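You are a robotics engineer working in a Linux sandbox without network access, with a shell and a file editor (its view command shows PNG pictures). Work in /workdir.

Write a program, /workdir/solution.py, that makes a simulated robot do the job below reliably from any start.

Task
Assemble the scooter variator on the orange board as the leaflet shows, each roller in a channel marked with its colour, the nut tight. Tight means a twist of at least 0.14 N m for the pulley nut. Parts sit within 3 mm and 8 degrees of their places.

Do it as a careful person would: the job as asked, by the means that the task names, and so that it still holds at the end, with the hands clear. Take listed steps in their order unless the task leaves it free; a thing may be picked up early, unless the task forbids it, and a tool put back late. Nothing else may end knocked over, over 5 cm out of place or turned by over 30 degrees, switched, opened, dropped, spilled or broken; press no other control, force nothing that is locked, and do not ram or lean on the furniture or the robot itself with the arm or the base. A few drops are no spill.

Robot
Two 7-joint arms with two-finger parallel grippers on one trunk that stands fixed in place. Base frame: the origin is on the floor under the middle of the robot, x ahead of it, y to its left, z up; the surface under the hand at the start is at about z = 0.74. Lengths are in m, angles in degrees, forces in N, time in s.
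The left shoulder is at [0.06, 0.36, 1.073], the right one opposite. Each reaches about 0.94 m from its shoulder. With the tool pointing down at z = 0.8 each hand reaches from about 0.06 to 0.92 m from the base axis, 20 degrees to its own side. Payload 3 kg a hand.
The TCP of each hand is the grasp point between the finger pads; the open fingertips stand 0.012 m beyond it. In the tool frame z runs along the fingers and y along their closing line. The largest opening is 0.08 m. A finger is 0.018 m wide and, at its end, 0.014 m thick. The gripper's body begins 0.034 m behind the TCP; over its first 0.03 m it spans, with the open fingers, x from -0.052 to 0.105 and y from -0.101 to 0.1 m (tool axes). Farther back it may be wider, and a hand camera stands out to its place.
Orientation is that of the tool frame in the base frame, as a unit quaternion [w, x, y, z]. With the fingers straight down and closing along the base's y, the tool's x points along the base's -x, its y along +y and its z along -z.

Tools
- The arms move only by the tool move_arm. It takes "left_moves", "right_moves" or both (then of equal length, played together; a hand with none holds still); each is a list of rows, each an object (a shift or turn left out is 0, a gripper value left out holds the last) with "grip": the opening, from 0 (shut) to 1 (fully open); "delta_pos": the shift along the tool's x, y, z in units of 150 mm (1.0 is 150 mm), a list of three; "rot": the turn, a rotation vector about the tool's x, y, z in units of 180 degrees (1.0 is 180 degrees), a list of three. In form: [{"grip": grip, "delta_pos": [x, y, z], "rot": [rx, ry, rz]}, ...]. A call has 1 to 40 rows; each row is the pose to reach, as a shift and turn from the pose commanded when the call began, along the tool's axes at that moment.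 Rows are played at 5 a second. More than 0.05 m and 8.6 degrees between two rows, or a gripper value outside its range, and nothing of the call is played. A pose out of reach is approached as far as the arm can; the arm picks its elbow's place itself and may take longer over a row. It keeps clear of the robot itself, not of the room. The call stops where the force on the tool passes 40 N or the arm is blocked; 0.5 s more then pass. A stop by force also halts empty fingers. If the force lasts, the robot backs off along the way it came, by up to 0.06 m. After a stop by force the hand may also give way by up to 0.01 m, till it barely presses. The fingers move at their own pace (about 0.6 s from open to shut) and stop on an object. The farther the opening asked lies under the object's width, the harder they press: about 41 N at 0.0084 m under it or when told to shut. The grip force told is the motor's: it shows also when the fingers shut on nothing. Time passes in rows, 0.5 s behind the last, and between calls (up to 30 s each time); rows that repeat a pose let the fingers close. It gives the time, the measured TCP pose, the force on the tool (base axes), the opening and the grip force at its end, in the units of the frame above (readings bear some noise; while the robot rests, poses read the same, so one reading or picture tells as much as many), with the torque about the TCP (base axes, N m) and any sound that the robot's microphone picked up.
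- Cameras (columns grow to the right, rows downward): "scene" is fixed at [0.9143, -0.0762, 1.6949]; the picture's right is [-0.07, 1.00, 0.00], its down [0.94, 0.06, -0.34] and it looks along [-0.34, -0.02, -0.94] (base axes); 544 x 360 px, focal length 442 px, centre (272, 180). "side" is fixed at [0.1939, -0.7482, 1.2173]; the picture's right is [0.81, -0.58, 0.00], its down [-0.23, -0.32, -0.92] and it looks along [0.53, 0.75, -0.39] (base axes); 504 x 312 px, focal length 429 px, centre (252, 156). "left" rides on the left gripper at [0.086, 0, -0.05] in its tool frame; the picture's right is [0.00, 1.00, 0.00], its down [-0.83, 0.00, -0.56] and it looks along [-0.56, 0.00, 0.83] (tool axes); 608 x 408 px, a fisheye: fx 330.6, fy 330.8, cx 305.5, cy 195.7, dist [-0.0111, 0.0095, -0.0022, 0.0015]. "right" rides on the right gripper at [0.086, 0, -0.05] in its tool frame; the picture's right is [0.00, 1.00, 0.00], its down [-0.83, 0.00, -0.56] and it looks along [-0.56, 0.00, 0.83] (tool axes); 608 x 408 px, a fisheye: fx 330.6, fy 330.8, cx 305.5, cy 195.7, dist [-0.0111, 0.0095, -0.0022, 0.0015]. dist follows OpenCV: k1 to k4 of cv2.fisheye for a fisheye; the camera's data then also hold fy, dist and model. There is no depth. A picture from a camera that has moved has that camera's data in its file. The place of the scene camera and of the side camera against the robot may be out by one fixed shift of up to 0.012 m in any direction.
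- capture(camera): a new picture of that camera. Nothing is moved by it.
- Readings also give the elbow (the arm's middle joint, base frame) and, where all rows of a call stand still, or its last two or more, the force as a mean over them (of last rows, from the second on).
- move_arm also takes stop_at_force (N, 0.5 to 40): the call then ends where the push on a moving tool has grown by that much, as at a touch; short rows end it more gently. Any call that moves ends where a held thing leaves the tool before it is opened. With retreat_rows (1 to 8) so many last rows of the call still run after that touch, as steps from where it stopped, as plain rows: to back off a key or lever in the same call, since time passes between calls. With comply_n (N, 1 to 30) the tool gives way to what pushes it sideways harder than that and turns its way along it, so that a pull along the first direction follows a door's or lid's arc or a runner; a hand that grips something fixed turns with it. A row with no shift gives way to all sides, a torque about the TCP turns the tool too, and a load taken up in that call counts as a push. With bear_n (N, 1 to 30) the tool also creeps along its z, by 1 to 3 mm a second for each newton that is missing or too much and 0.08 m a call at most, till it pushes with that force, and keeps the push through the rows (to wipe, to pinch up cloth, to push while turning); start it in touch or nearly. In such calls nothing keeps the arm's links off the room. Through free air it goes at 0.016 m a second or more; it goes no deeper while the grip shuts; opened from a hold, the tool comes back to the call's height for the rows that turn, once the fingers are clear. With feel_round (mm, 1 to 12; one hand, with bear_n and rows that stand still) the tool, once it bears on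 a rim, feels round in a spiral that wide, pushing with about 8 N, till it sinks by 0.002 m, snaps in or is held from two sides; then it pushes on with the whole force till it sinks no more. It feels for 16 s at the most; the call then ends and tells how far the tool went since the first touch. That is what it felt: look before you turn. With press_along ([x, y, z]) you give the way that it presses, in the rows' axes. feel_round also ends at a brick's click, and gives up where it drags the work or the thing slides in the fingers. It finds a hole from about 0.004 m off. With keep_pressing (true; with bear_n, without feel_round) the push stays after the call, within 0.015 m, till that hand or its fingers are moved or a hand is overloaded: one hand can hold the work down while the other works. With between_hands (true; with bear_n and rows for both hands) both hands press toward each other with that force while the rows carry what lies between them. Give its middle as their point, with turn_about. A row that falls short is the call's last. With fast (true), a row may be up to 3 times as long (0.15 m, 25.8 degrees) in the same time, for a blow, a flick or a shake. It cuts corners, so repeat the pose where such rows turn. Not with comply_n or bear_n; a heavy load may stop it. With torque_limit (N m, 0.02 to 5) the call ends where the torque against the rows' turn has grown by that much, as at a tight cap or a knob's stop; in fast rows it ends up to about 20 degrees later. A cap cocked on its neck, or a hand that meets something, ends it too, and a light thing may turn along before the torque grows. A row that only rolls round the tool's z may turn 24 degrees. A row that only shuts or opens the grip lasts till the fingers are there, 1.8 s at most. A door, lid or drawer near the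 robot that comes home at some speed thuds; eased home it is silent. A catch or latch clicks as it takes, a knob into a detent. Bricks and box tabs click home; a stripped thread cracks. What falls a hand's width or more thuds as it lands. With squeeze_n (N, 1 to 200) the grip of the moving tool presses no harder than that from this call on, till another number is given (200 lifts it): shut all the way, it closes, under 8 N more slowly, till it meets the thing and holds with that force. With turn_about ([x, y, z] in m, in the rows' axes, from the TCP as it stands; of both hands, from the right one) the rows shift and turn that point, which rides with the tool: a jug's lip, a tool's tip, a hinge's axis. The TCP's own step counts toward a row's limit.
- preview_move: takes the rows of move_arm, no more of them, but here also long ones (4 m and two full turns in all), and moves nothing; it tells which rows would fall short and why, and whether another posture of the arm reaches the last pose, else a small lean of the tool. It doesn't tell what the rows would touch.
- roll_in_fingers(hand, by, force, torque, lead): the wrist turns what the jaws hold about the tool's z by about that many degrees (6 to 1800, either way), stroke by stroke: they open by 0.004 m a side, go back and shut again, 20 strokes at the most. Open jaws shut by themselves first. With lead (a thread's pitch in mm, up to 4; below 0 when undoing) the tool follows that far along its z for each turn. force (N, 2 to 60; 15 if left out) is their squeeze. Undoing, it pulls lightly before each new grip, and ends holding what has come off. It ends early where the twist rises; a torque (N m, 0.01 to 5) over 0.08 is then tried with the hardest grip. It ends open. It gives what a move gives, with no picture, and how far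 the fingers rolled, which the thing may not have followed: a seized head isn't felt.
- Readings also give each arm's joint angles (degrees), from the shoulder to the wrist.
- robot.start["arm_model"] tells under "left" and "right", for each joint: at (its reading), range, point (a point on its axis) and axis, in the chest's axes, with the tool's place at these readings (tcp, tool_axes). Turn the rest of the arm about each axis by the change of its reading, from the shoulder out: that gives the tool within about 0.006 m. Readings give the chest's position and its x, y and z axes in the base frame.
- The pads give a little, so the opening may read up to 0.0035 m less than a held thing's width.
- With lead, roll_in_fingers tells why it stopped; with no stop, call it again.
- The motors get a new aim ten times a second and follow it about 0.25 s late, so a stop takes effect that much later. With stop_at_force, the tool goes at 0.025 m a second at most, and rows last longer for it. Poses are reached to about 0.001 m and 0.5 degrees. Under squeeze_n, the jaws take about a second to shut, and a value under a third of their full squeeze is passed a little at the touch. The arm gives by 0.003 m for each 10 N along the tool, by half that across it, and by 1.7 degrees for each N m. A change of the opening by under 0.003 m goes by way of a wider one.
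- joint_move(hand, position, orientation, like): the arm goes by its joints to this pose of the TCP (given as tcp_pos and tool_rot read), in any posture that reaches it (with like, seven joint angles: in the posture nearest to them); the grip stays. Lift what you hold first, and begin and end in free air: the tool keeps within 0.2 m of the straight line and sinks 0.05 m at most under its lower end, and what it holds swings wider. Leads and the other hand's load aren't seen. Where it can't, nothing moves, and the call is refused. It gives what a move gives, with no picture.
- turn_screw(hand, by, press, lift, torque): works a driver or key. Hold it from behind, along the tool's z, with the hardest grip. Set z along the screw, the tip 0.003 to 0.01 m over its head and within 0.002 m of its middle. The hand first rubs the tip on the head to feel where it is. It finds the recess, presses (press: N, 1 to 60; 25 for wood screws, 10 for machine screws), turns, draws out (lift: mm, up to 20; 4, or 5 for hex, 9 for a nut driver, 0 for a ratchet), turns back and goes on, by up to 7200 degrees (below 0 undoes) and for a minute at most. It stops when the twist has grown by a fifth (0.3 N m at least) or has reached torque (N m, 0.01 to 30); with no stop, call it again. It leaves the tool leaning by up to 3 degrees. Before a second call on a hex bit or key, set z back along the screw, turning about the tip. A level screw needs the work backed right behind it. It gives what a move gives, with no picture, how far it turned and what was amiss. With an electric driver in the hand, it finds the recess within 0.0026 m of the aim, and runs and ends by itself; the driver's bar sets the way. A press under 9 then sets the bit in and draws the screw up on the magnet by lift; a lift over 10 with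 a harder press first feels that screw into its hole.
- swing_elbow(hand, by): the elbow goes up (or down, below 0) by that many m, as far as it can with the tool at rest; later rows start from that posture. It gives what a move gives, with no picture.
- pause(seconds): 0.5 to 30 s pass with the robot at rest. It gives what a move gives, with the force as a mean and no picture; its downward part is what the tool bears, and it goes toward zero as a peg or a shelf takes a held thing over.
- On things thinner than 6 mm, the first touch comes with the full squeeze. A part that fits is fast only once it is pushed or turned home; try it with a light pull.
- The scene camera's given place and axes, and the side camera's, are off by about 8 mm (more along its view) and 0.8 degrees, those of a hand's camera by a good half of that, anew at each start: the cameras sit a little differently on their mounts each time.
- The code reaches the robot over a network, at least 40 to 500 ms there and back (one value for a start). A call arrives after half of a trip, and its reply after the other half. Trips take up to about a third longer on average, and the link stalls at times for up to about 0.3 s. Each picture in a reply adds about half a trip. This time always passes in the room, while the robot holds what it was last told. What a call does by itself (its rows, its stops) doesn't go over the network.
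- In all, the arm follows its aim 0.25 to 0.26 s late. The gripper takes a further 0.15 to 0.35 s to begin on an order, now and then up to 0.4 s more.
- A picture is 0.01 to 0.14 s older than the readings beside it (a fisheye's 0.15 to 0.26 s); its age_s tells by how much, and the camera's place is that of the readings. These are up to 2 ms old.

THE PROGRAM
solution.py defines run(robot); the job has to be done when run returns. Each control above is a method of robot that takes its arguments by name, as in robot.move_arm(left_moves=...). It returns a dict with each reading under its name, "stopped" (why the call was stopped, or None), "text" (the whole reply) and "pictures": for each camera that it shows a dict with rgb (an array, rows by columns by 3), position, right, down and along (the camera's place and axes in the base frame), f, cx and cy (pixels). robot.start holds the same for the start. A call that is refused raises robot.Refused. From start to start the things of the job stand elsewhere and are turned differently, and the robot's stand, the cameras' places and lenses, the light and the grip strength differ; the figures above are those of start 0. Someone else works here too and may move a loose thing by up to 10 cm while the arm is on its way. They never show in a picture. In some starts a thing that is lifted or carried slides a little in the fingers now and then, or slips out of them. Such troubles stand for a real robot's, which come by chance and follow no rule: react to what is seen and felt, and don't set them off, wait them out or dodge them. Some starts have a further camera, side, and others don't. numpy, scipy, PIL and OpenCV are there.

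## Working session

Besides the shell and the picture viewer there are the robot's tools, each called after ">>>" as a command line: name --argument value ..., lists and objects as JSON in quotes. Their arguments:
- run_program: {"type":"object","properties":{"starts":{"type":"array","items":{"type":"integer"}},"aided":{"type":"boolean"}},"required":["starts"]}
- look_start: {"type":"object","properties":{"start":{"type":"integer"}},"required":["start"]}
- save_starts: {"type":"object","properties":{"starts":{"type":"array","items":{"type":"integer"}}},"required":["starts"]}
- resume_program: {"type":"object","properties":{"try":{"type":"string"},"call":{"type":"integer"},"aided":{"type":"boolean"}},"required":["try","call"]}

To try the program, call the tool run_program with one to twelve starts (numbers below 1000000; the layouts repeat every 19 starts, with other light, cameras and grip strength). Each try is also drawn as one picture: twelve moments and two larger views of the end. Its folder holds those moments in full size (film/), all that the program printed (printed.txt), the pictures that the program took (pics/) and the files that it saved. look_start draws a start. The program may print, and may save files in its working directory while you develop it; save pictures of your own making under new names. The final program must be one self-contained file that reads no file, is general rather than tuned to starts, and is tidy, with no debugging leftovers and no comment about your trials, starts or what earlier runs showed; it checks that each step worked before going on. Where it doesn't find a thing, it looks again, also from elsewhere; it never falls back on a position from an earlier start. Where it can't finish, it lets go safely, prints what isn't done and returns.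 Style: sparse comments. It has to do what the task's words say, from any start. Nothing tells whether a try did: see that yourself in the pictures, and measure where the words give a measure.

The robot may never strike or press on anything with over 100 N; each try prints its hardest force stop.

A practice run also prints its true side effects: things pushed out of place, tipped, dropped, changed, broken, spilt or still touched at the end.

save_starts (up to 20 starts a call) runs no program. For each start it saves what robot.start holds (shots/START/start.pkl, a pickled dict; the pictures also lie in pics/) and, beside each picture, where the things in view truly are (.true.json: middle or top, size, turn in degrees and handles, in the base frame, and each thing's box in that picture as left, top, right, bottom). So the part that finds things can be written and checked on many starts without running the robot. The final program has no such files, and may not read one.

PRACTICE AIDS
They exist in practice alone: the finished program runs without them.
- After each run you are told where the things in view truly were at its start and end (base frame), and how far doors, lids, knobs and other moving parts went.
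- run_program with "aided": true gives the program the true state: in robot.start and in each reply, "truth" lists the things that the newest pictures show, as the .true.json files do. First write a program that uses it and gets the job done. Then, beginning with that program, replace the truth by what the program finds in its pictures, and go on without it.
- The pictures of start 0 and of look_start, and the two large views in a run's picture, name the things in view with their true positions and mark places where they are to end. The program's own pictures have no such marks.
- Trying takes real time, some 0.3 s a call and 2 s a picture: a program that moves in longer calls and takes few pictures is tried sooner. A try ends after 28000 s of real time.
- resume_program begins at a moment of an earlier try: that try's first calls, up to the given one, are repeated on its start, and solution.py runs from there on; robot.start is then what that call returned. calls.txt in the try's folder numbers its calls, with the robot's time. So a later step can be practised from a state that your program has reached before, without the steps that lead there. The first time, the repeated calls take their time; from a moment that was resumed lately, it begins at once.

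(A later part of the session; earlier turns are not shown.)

View /workdir/pics/scenes0.png

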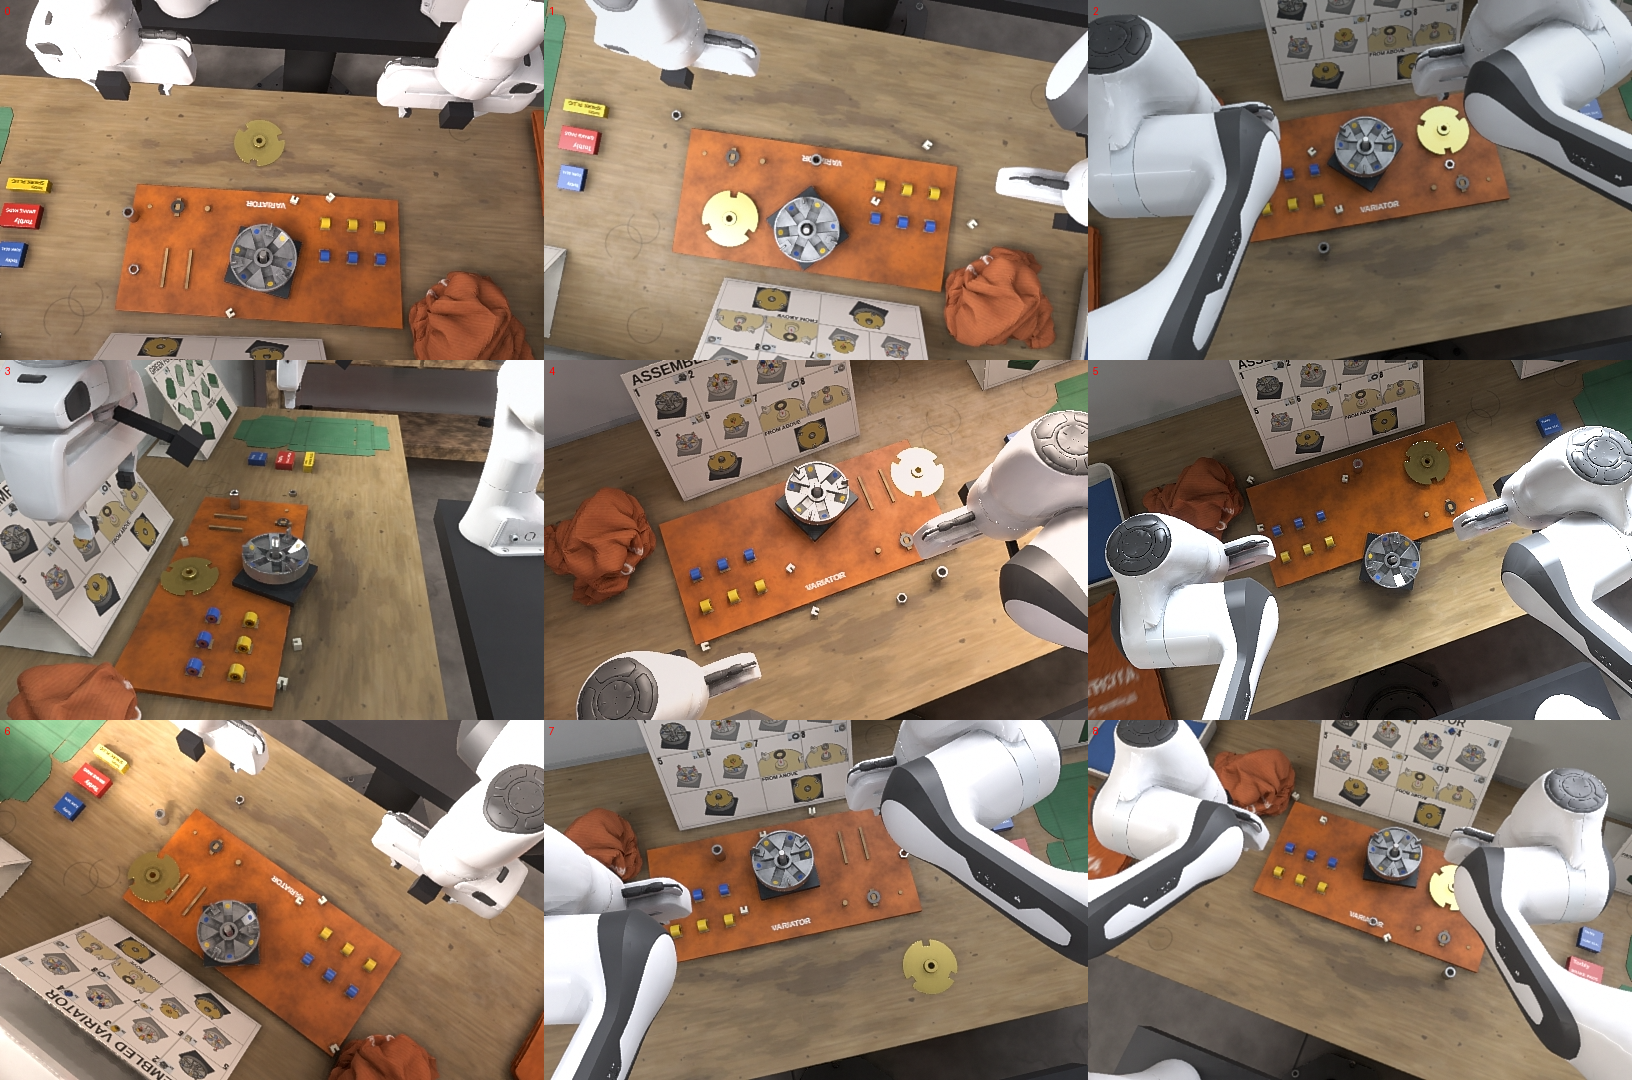

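View /workdir/pics/scenes1.png

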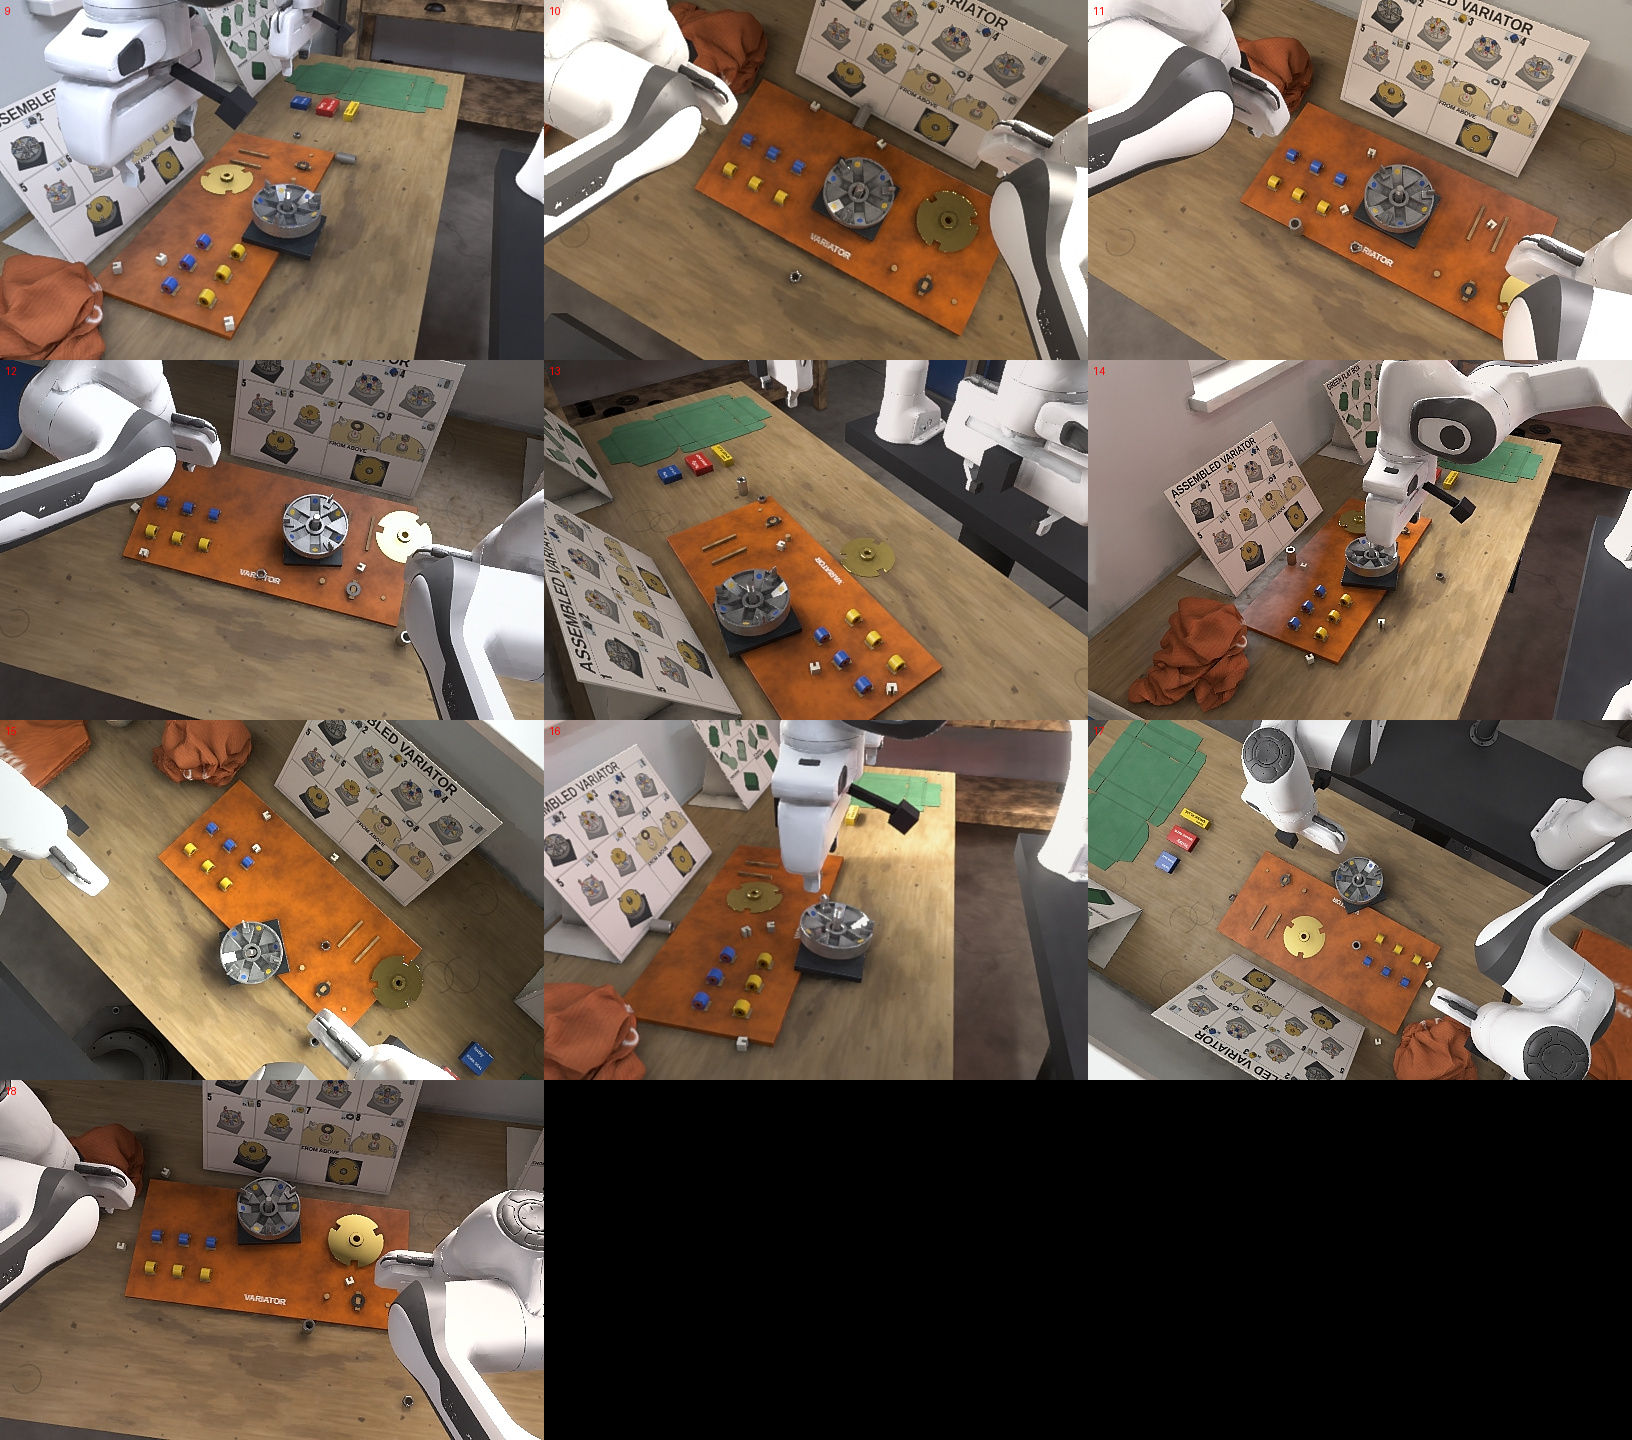

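```bash
mkdir -p /workdir/dev && cd /workdir && cat > dev/base0.py <<'EOF'
import time, pickle, os
import numpy as np
import cv2
from scipy.spatial.transform import Rotation as Rot

def quat_R(q):
    return Rot.from_quat([q[1], q[2], q[3], q[0]]).as_matrix()
def Rz(a): return Rot.from_euler('z', a, degrees=True).as_matrix()
def Ry(a): return Rot.from_euler('y', a, degrees=True).as_matrix()
def Rx(a): return Rot.from_euler('x', a, degrees=True).as_matrix()
DOWN = np.diag([-1., 1, -1])
CAM = np.array([0.086, 0, -0.05]); ALONG=np.array([-0.5628,0,0.8266])

class Bot:
    def __init__(s, robot):
        s.r = robot; s.last = robot.start
    def pose(s, h):
        return np.array(s.last[h+'_tcp_pos']), quat_R(s.last[h+'_tool_rot'])
    def go(s, h, p, R=None, grip=None, step=0.045, astep=8.0, hold=0, **kw):
        while True:
            p0, R0 = s.pose(h)
            if R is None: R = R0
            d = R0.T @ (np.array(p) - p0); rv = Rot.from_matrix(R0.T @ R).as_rotvec(degrees=True)
            n = max(1, int(np.ceil(max(np.linalg.norm(d)/step, np.linalg.norm(rv)/astep))))
            rows = []
            for i in range(1, min(n, 40-hold)+1):
                row = {'delta_pos': list(d*i/n/0.15), 'rot': list(rv*i/n/180)}
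                if grip is not None: row['grip'] = grip
                rows.append(row)
            rows += [rows[-1]]*hold
            s.last = s.r.move_arm(**{h+'_moves': rows}, **kw)
            if n <= 40-hold or s.last['stopped']: return s.last
    def view(s, h, target, dist, R):
        p = np.array(target) - R @ ALONG * dist - R @ CAM
        s.go(h, p, R)
        return s.r.capture(camera=h)
EOF
cat dev/base0.py > solution.py; cat >> solution.py <<'EOF'
def run(robot):
    b = Bot(robot)
    print(os.getcwd(), os.listdir('.'), os.path.exists('/workdir/dev'))
    print([m for m in dir(robot) if not m.startswith('_')])
    t=time.time()
    r = b.go('right', [0.5,-0.3,1.0]); print(r['text'], r['pictures'].keys(), time.time()-t)
    r = b.go('left', [0.5,0.35,1.0]); print(r['text'], time.time()-t)
    R = Ry(-25) @ DOWN
    for y,z,d in [(0.095,0.86,0.25),(0.18,0.90,0.15),(0.10,0.90,0.15),(0.01,0.90,0.15),(0.18,0.84,0.16),(0.10,0.84,0.16),(0.01,0.84,0.16)]:
        r = b.view('left', [0.80+(z-0.74)*0.45, y, z], d, R); print(r['text'], time.time()-t)
    b.go('left', [0.6,0.1,1.0],DOWN)
EOF
```

```text
(no output)
```

>>> run_program --starts '[10]' --aided true

```text
start 10: the program ran to its end; ended at 20 s after 17 calls; force stops 0; side effects: none; picture: runs/002_start10/film.png
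truly, at the start (base frame, m): variator pulley middle [0.63, 0.095, 0.804], turned -90.0 degrees; yellow roller middle [0.56, 0.34, 0.763], turned 180.0 degrees; blue roller middle [0.63, 0.34, 0.763], turned 180.0 degrees; yellow roller middle [0.56, 0.282, 0.763], turned 180.0 degrees; blue roller middle [0.63, 0.282, 0.763], turned 180.0 degrees; yellow roller middle [0.56, 0.224, 0.763], turned 180.0 degrees; blue roller middle [0.63, 0.224, 0.763], turned 180.0 degrees; slide guide middle [0.606, 0.438, 0.747], turned 76.0 degrees; slide guide middle [0.76, 0.258, 0.759], turned -5.0 degrees; slide guide middle [0.753, 0.102, 0.759], turned -23.0 degrees; drive sleeve middle [0.787, 0.163, 0.756], turned -89.0 degrees; ramp plate middle [0.675, -0.08, 0.767], turned -90.0 degrees; thick washer middle [0.545, -0.095, 0.762], turned -90.0 degrees; pulley nut middle [0.442, 0.126, 0.745], turned 131.0 degrees; orange t-shirt middle [0.758, 0.497, 0.784]; orange job board middle [0.63, 0.095, 0.753], turned -90.0 degrees
truly, at the end (base frame, m): variator pulley middle [0.63, 0.095, 0.804], turned -90.0 degrees; yellow roller middle [0.56, 0.34, 0.763], turned 180.0 degrees; blue roller middle [0.63, 0.34, 0.763], turned 180.0 degrees; yellow roller middle [0.56, 0.282, 0.763], turned 180.0 degrees; blue roller middle [0.63, 0.282, 0.763], turned 180.0 degrees; yellow roller middle [0.56, 0.224, 0.763], turned 180.0 degrees; blue roller middle [0.63, 0.224, 0.763], turned 180.0 degrees; slide guide middle [0.606, 0.438, 0.747], turned 76.0 degrees; slide guide middle [0.76, 0.258, 0.759], turned -5.0 degrees; slide guide middle [0.753, 0.102, 0.759], turned -23.0 degrees; drive sleeve middle [0.787, 0.163, 0.756], turned -89.0 degrees; ramp plate middle [0.675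, -0.08, 0.767], turned -90.0 degrees; thick washer middle [0.545, -0.095, 0.762], turned -90.0 degrees; pulley nut middle [0.442, 0.126, 0.745], turned 131.0 degrees; orange job board middle [0.63, 0.095, 0.753], turned -90.0 degrees; spark plug carton middle [0.515, -0.43, 0.751], turned -90.0 degrees
/workdir/runs/002_start10 ['.link', 'solution.py', 'printed.txt', 'pics'] True
['Refused', 'start']
time: 2.6
left_tcp_pos: [0.5698, 0.3801, 1.0536]
left_tool_rot: [0.0, 0.0, 1.0, 0.0]
left_contact_force: [-0.6, 0.0, 0.3]
left_moment: [0.0, 0.04, -0.02]
left_finger_gap: 0.0798
left_grasp_force: 0.0
left_joint angles: [-2.6, -5.2, 0.3, 127.4, 0.0, 57.8, -2.3]
left_elbow: [0.1108, 0.3622, 1.3951]
right_tcp_pos: [0.5022, -0.2988, 0.9994]
right_tool_rot: [0.0, 0.0, 1.0, 0.0]
right_contact_force: [0.4, 0.2, 0.9]
right_moment: [0.0, -0.02, -0.02]
right_finger_gap: 0.0801
right_grasp_force: 0.1
right_joint angles: [9.3, -11.8, -1.4, 143.3, -0.4, 48.5, 8.2]
right_elbow: [0.0747, -0.3564, 1.3986]
right joints allow a turn about the tool's z of: [110.0, -220.0]
chest position: [-0.0002, -0.0001, 1.0731]
chest axes: [[1.0, 0.0, 0.0001], [0.0, 1.0, 0.0], [-0.0001, 0.0, 1.0]] dict_keys([]) 2.3762779235839844
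time: 3.8
left_tcp_pos: [0.5015, 0.3499, 0.9998]
left_tool_rot: [0.001, 0.0, 1.0, 0.0]
left_contact_force: [-0.1, 0.7, -0.4]
left_moment: [-0.02, 0.03, 0.03]
left_finger_gap: 0.0798
left_grasp_force: 0.0
left_joint angles: [-1.0, -12.7, 2.3, 144.3, 0.6, 48.3, 0.9]
left_elbow: [0.0718, 0.3571, 1.3992]
right_tcp_pos: [0.5023, -0.2989, 0.9993]
right_tool_rot: [0.0, 0.0, 1.0, 0.0]
right_contact_force: [-0.4, 0.1, -0.6]
right_moment: [0.01, -0.03, 0.01]
right_finger_gap: 0.0801
right_grasp_force: 0.0
right_joint angles: [9.3, -11.8, -1.4, 143.3, -0.4, 48.5, 8.2]
right_elbow: [0.0747, -0.3564, 1.3986]
left joints allow a turn about the tool's z of: [250.0, -120.0]
chest position: [-0.0, -0.0001, 1.0731]
chest axes: [[1.0, 0.0, -0.0001], [0.0, 1.0, 0.0], [0.0001, 0.0, 1.0]] 3.1919877529144287
taken 8.334243297576904
taken 11.43573522567749
taken 13.866888046264648
taken 16.67312741279602
taken 20.212390422821045
taken 23.5132417678833
taken 26.64395761489868
```

```bash
cd /workdir/runs/002_start10; ls . pics film; cat calls.txt | head -30; cat pics/*003*.json | head -c 1500; python3 -c "
from PIL import Image
import glob
fs=sorted(glob.glob('pics/*left.png'))[1:]
print(fs)
W=Image.new('RGB',(608*3,408*2))
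for i,f in enumerate(fs[1:7]):
    W.paste(Image.open(f).rotate(180),(608*(i%3),408*(i//3)))
W.save('/workdir/pics/leaf.png')
Image.open(fs[0]).rotate(180).resize((1216,816),Image.LANCZOS).save('/workdir/pics/leaf0.png')
"
```

```text
.:
calls.txt
film
film.png
pics
printed.txt
solution.py

film:
00_0s.png
01_0s.png
02_7s.png
03_7s.png
04_7s.png
05_14s.png
06_14s.png
07_20s.png
08_20s.png
09_20s.png
10_20s.png
11_20s.png

pics:
000_left.json
000_left.png
000_right.json
000_right.png
000_scene.json
000_scene.png
000_side.json
000_side.png
005_left.json
005_left.png
007_left.json
007_left.png
009_left.json
009_left.png
011_left.json
011_left.png
014_left.json
014_left.png
016_left.json
016_left.png
018_left.json
018_left.png
1 2.6 s move_arm
2 3.8 s move_arm
3 6.8 s move_arm
4 6.9 s capture
5 8.9 s move_arm
6 9.0 s capture
7 10.1 s move_arm
8 10.2 s capture
9 11.5 s move_arm
10 11.6 s capture
11 13.5 s move_arm
12 13.6 s capture
13 15.5 s move_arm
14 15.6 s capture
15 17.0 s move_arm
16 17.1 s capture
17 19.8 s move_arm
['pics/005_left.png', 'pics/007_left.png', 'pics/009_left.png', 'pics/011_left.png', 'pics/014_left.png', 'pics/016_left.png', 'pics/018_left.png']cat: 'pics/*003*.json': No such file or directory
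```

View /workdir/pics/leaf.png

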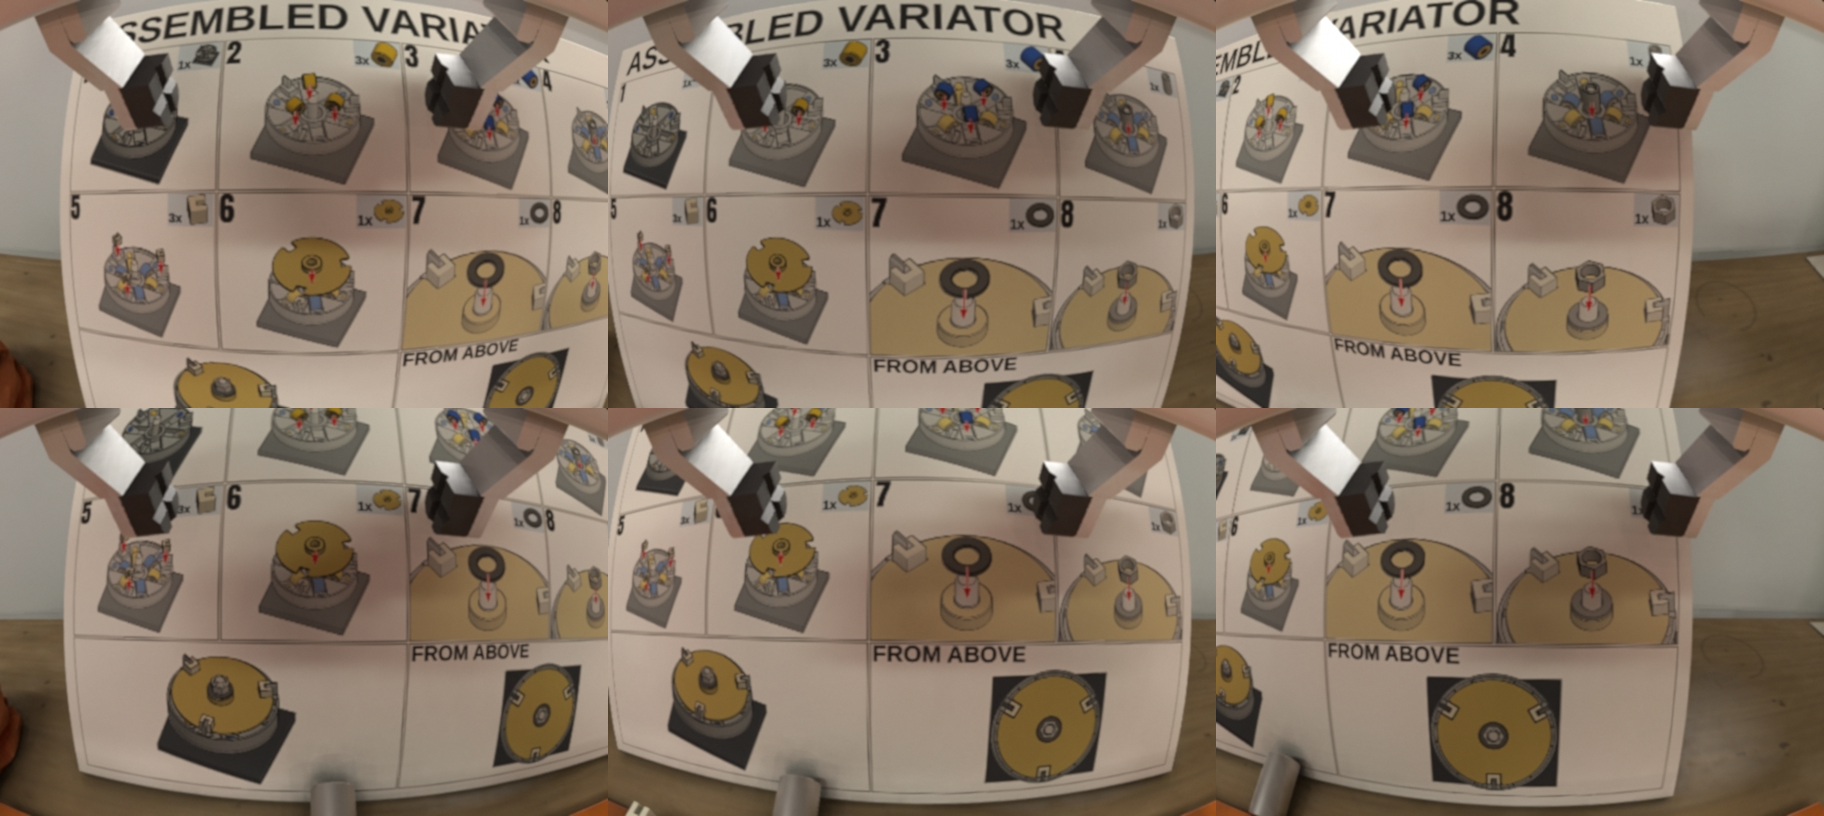

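```bash
cd /workdir; python3 -c "
from PIL import Image
W=Image.open('pics/leaf.png')
boxes=[(240,50,390,200),(890,50,1040,200),(1520,50,1670,200),(80,215,205,340),(245,215,385,355),(150,640,300,790),(1420,660,1570,810),(870,220,1050,360)]
O=Image.new('RGB',(450*4,450*2))
for i,b in enumerate(boxes): O.paste(W.crop(b).resize((450,450),Image.BICUBIC),(450*(i%4),450*(i//4)))
O.save('pics/leafz.png')
"
```

```text
(no output)
```

View /workdir/pics/leafz.png

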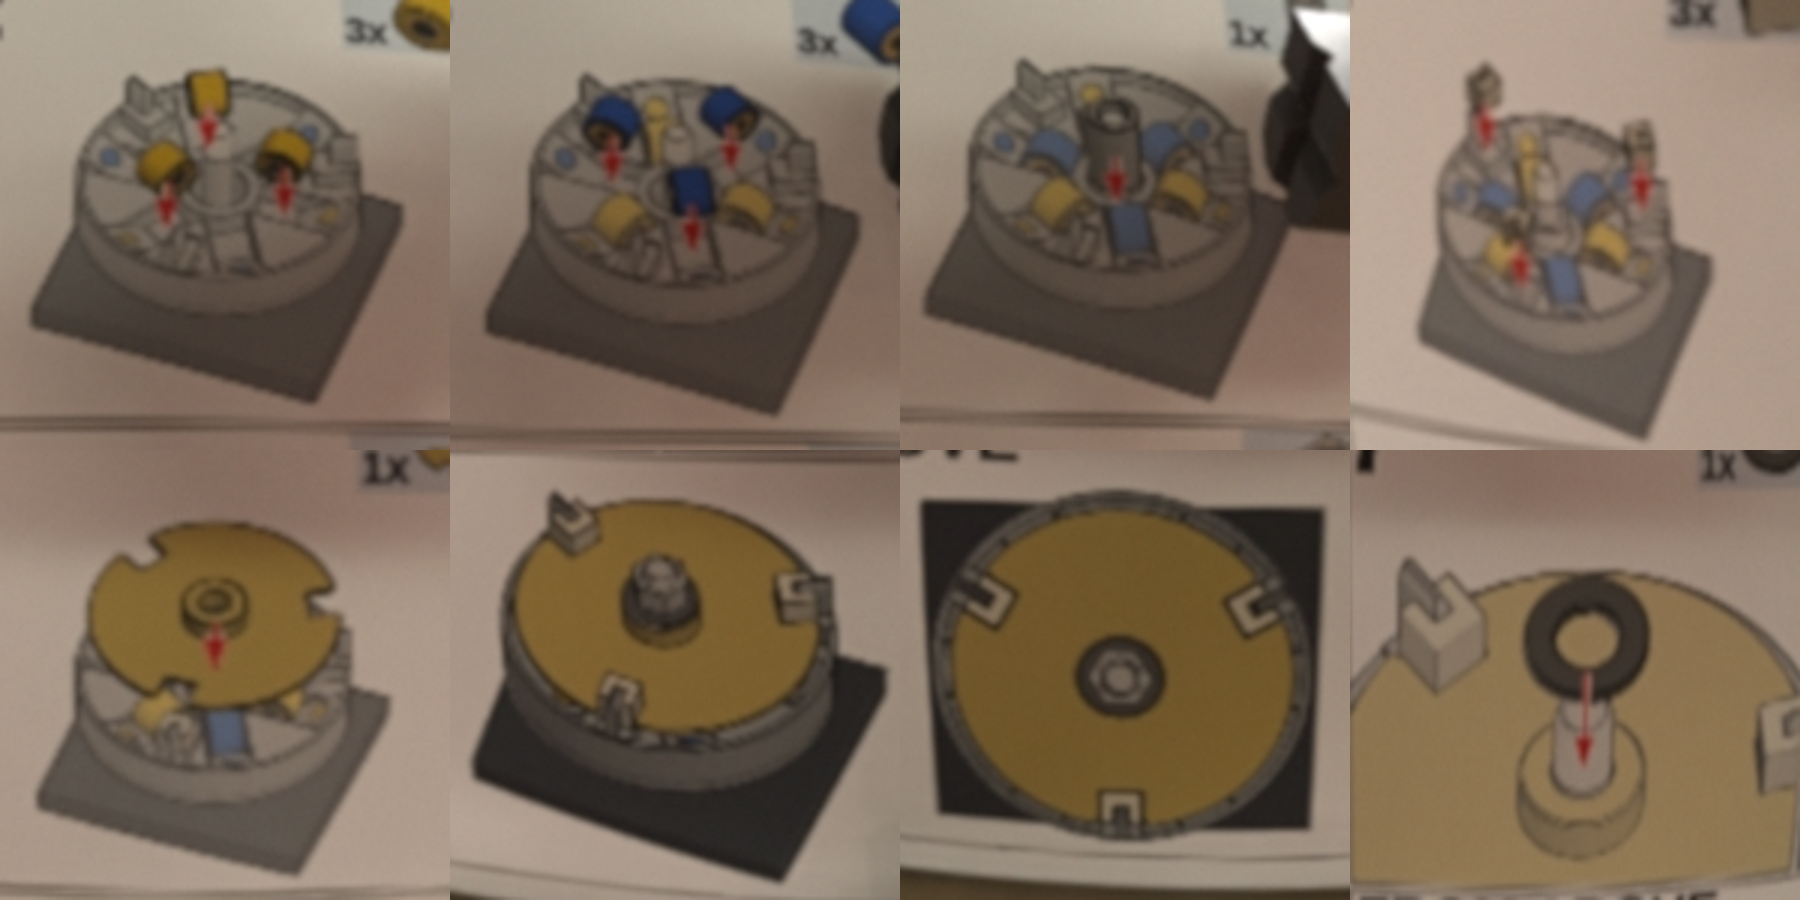

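```bash
cd /workdir
cat dev/base0.py > solution.py; cat >> solution.py <<'EOF'
def run(robot):
    b = Bot(robot); out=[]
    def V(h,t,d,R,name):
        r=b.view(h,t,d,R); out.append((name,r))
    C=[0.63,0.095,0.81]
    b.go('right', [0.5,-0.35,1.0])
    V('left',C,0.22,Ry(34)@DOWN,'top')
    V('left',C,0.15,Ry(34)@DOWN,'top2')
    V('left',C,0.19,DOWN,'obl')
    V('left',C,0.17,Ry(-20)@DOWN,'obl2')
    V('left',C,0.16,Ry(-45)@DOWN,'side')
    V('left',[0.63,0.095,0.83],0.2,DOWN,'obl')
    V('left',[0.63,0.095,0.83],0.17,Rz(-60)@DOWN,'obl')
    V('left',[0.63,0.095,0.83],0.15,Rz(-60)@Ry(-25)@DOWN,'obl')
    V('left',[0.63,0.095,0.83],0.22,Rz(-30)@DOWN,'obl')
    V('left',[0.6,0.28,0.765],0.14,DOWN,'rollers')
    V('left',[0.606,0.438,0.747],0.11,DOWN,'guide')
    V('left',[0.606,0.438,0.747],0.11,Rz(-70)@DOWN,'guide')
    V('left',[0.5,0.25,0.8],0.2,DOWN,'x')
    V('left',[0.442,0.126,0.745],0.11,DOWN,'nut')
    b.go('left',[0.5,0.35,1.0],DOWN)
    V('right',[0.545,-0.095,0.762],0.11,DOWN,'washer')
    V('right',[0.675,-0.08,0.767],0.14,DOWN,'plate')
    V('right',[0.675,-0.08,0.767],0.16,Ry(-25)@DOWN,'plate')
    V('right',[0.675,-0.08,0.767],0.2,Ry(34)@DOWN,'plate')
    print(out[0][1].keys(), out[0][1].get('truth'), b.last.get('truth'))
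    pickle.dump(out,open('out.pkl','wb'))
EOF
```

```text
(no output)
```

>>> run_program --starts '[10]' --aided true

```text
start 10: the program ran to its end; ended at 44 s after 38 calls; force stops 0; side effects: none; picture: runs/003_start10/film.png
truly, at the start (base frame, m): variator pulley middle [0.63, 0.095, 0.804], turned -90.0 degrees; yellow roller middle [0.56, 0.34, 0.763], turned 180.0 degrees; blue roller middle [0.63, 0.34, 0.763], turned 180.0 degrees; yellow roller middle [0.56, 0.282, 0.763], turned 180.0 degrees; blue roller middle [0.63, 0.282, 0.763], turned 180.0 degrees; yellow roller middle [0.56, 0.224, 0.763], turned 180.0 degrees; blue roller middle [0.63, 0.224, 0.763], turned 180.0 degrees; slide guide middle [0.606, 0.438, 0.747], turned 76.0 degrees; slide guide middle [0.76, 0.258, 0.759], turned -5.0 degrees; slide guide middle [0.753, 0.102, 0.759], turned -23.0 degrees; drive sleeve middle [0.787, 0.163, 0.756], turned -89.0 degrees; ramp plate middle [0.675, -0.08, 0.767], turned -90.0 degrees; thick washer middle [0.545, -0.095, 0.762], turned -90.0 degrees; pulley nut middle [0.442, 0.126, 0.745], turned 131.0 degrees; orange t-shirt middle [0.758, 0.497, 0.784]; orange job board middle [0.63, 0.095, 0.753], turned -90.0 degrees
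truly, at the end (base frame, m): variator pulley middle [0.63, 0.095, 0.804], turned -90.0 degrees; yellow roller middle [0.56, 0.34, 0.763], turned 180.0 degrees; blue roller middle [0.63, 0.34, 0.763], turned 180.0 degrees; yellow roller middle [0.56, 0.282, 0.763], turned 180.0 degrees; blue roller middle [0.63, 0.282, 0.763], turned 180.0 degrees; yellow roller middle [0.56, 0.224, 0.763], turned 180.0 degrees; blue roller middle [0.63, 0.224, 0.763], turned 180.0 degrees; slide guide middle [0.606, 0.438, 0.747], turned 76.0 degrees; slide guide middle [0.76, 0.258, 0.759], turned -5.0 degrees; slide guide middle [0.753, 0.102, 0.759], turned -23.0 degrees; drive sleeve middle [0.787, 0.163, 0.756], turned -89.0 degrees; ramp plate middle [0.675, -0.08, 0.767], turned -90.0 degrees; thick washer middle [0.545, -0.095, 0.762], turned -90.0 degrees; pulley nut middle [0.442, 0.126, 0.745], turned 131.0 degrees; orange job board middle [0.63, 0.095, 0.753], turned -90.0 degrees; variator leaflet middle [0.904, 0.122, 0.873], turned -91.0 degrees
'tilt': 0, 'foot_top_z': [0.74, 0.766]}, {'name': 'variator leaflet', 'centre': [0.904, 0.122, 0.873], 'size': [0.42, 0.193, 0.265], 'yaw': -91.0, 'tilt': 0, 'foot_top_z': [0.74, 1.005]}] [{'name': 'variator pulley', 'centre': [0.63, 0.095, 0.804], 'size': [0.135, 0.13, 0.104], 'yaw': -90.0, 'tilt': 0, 'foot_top_z': [0.752, 0.856]}, {'name': 'yellow roller', 'centre': [0.56, 0.34, 0.763], 'size': [0.023, 0.023, 0.018], 'yaw': 180.0, 'tilt': 90, 'foot_top_z': [0.752, 0.775]}, {'name': 'blue roller', 'centre': [0.63, 0.34, 0.763], 'size': [0.023, 0.023, 0.018], 'yaw': 180.0, 'tilt': 90, 'foot_top_z': [0.752, 0.775]}, {'name': 'yellow roller', 'centre': [0.56, 0.282, 0.763], 'size': [0.023, 0.023, 0.018], 'yaw': 180.0, 'tilt': 90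, 'foot_top_z': [0.752, 0.775]}, {'name': 'blue roller', 'centre': [0.63, 0.282, 0.763], 'size': [0.023, 0.023, 0.018], 'yaw': 180.0, 'tilt': 90, 'foot_top_z': [0.752, 0.775]}, {'name': 'yellow roller', 'centre': [0.56, 0.224, 0.763], 'size': [0.023, 0.023, 0.018], 'yaw': 180.0, 'tilt': 90, 'foot_top_z': [0.752, 0.775]}, {'name': 'blue roller', 'centre': [0.63, 0.224, 0.763], 'size': [0.023, 0.023, 0.018], 'yaw': 180.0, 'tilt': 90, 'foot_top_z': [0.752, 0.775]}, {'name': 'slide guide', 'centre': [0.606, 0.438, 0.747], 'size': [0.013, 0.015, 0.015], 'yaw': 76.0, 'tilt': 0, 'foot_top_z': [0.74, 0.755]}, {'name': 'slide guide', 'centre': [0.76, 0.258, 0.759], 'size': [0.013, 0.015, 0.015], 'yaw': -5.0, 'tilt': 0, 'foot_top_z': [0.752, 0.767]}, {'name': 'slide guide', 'centre': [0.753, 0.102, 0.759], 'size': [0.013, 0.015, 0.015], 'yaw': -23.0, 'tilt': 0, 'foot_top_z': [0.752, 0.767]}, {'name': 'drive sleeve', 'centre': [0.787, 0.163, 0.756], 'size': [0.024, 0.024, 0.044], 'yaw': -89.0, 'tilt': 77, 'foot_top_z': [0.738, 0.775]}, {'name': 'ramp plate', 'centre': [0.675, -0.08, 0.767], 'size': [0.118, 0.117, 0.013], 'yaw': -90.0, 'tilt': 0, 'foot_top_z': [0.761, 0.774]}, {'name': 'thick washer', 'centre': [0.545, -0.095, 0.762], 'size': [0.029, 0.029, 0.003], 'yaw': -90.0, 'tilt': 0, 'foot_top_z': [0.761, 0.764]}, {'name': 'pulley nut', 'centre': [0.442, 0.126, 0.745], 'size': [0.022, 0.019, 0.011], 'yaw': 131.0, 'tilt': 0, 'foot_top_z': [0.74, 0.751]}, {'name': 'orange job board', 'centre': [0.63, 0.095, 0.753], 'size': [0.58, 0.27, 0.026], 'yaw': -90.0, 'tilt': 0, 'foot_top_z': [0.74, 0.766]}, {'name': 'variator leaflet', 'centre': [0.904, 0.122, 0.873], 'size': [0.42, 0.193, 0.265], 'yaw': -91.0, 'tilt': 0, 'foot_top_z': [0.74, 1.005]}]
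```

```bash
cd /workdir; cat > dev/mont.py <<'EOF'
import sys,glob
from PIL import Image, ImageDraw
def mont(fs,out,cols=3,scale=1.0,crop=None,rot=0):
    ims=[Image.open(f).convert('RGB') if isinstance(f,str) else Image.fromarray(f) for f in fs]
    if crop: ims=[i.crop(crop) for i in ims]
    if rot: ims=[i.rotate(rot) for i in ims]
    ims=[i.resize((int(i.width*scale),int(i.height*scale)),Image.BICUBIC) for i in ims]
    w=max(i.width for i in ims);h=max(i.height for i in ims)
    W=Image.new('RGB',(w*cols,h*((len(ims)+cols-1)//cols)))
    for k,i in enumerate(ims):
        ImageDraw.Draw(i).text((3,3),fs[k].split('/')[-1] if isinstance(fs[k],str) else str(k),fill=(0,255,0))
        W.paste(i,(w*(k%cols),h*(k//cols)))
    W.save(out)
if __name__=='__main__':
    mont(sys.argv[4:],sys.argv[1],int(sys.argv[2]),float(sys.argv[3]))
EOF
python3 -c "
import sys; sys.path.insert(0,'dev')
from mont import *; import pickle
o=pickle.load(open('runs/003_start10/out.pkl','rb'))
I=[list(r['pictures'].values())[0]['rgb'] for n,r in o]
mont([I[i] for i in (1,2,3,4,6,7)],'pics/a.png',3,1.5,(104,40,504,408),180)
mont(I[9:],'pics/b.png',3,1.3,(104,60,504,360),180)
"
```

```text
(no output)
```

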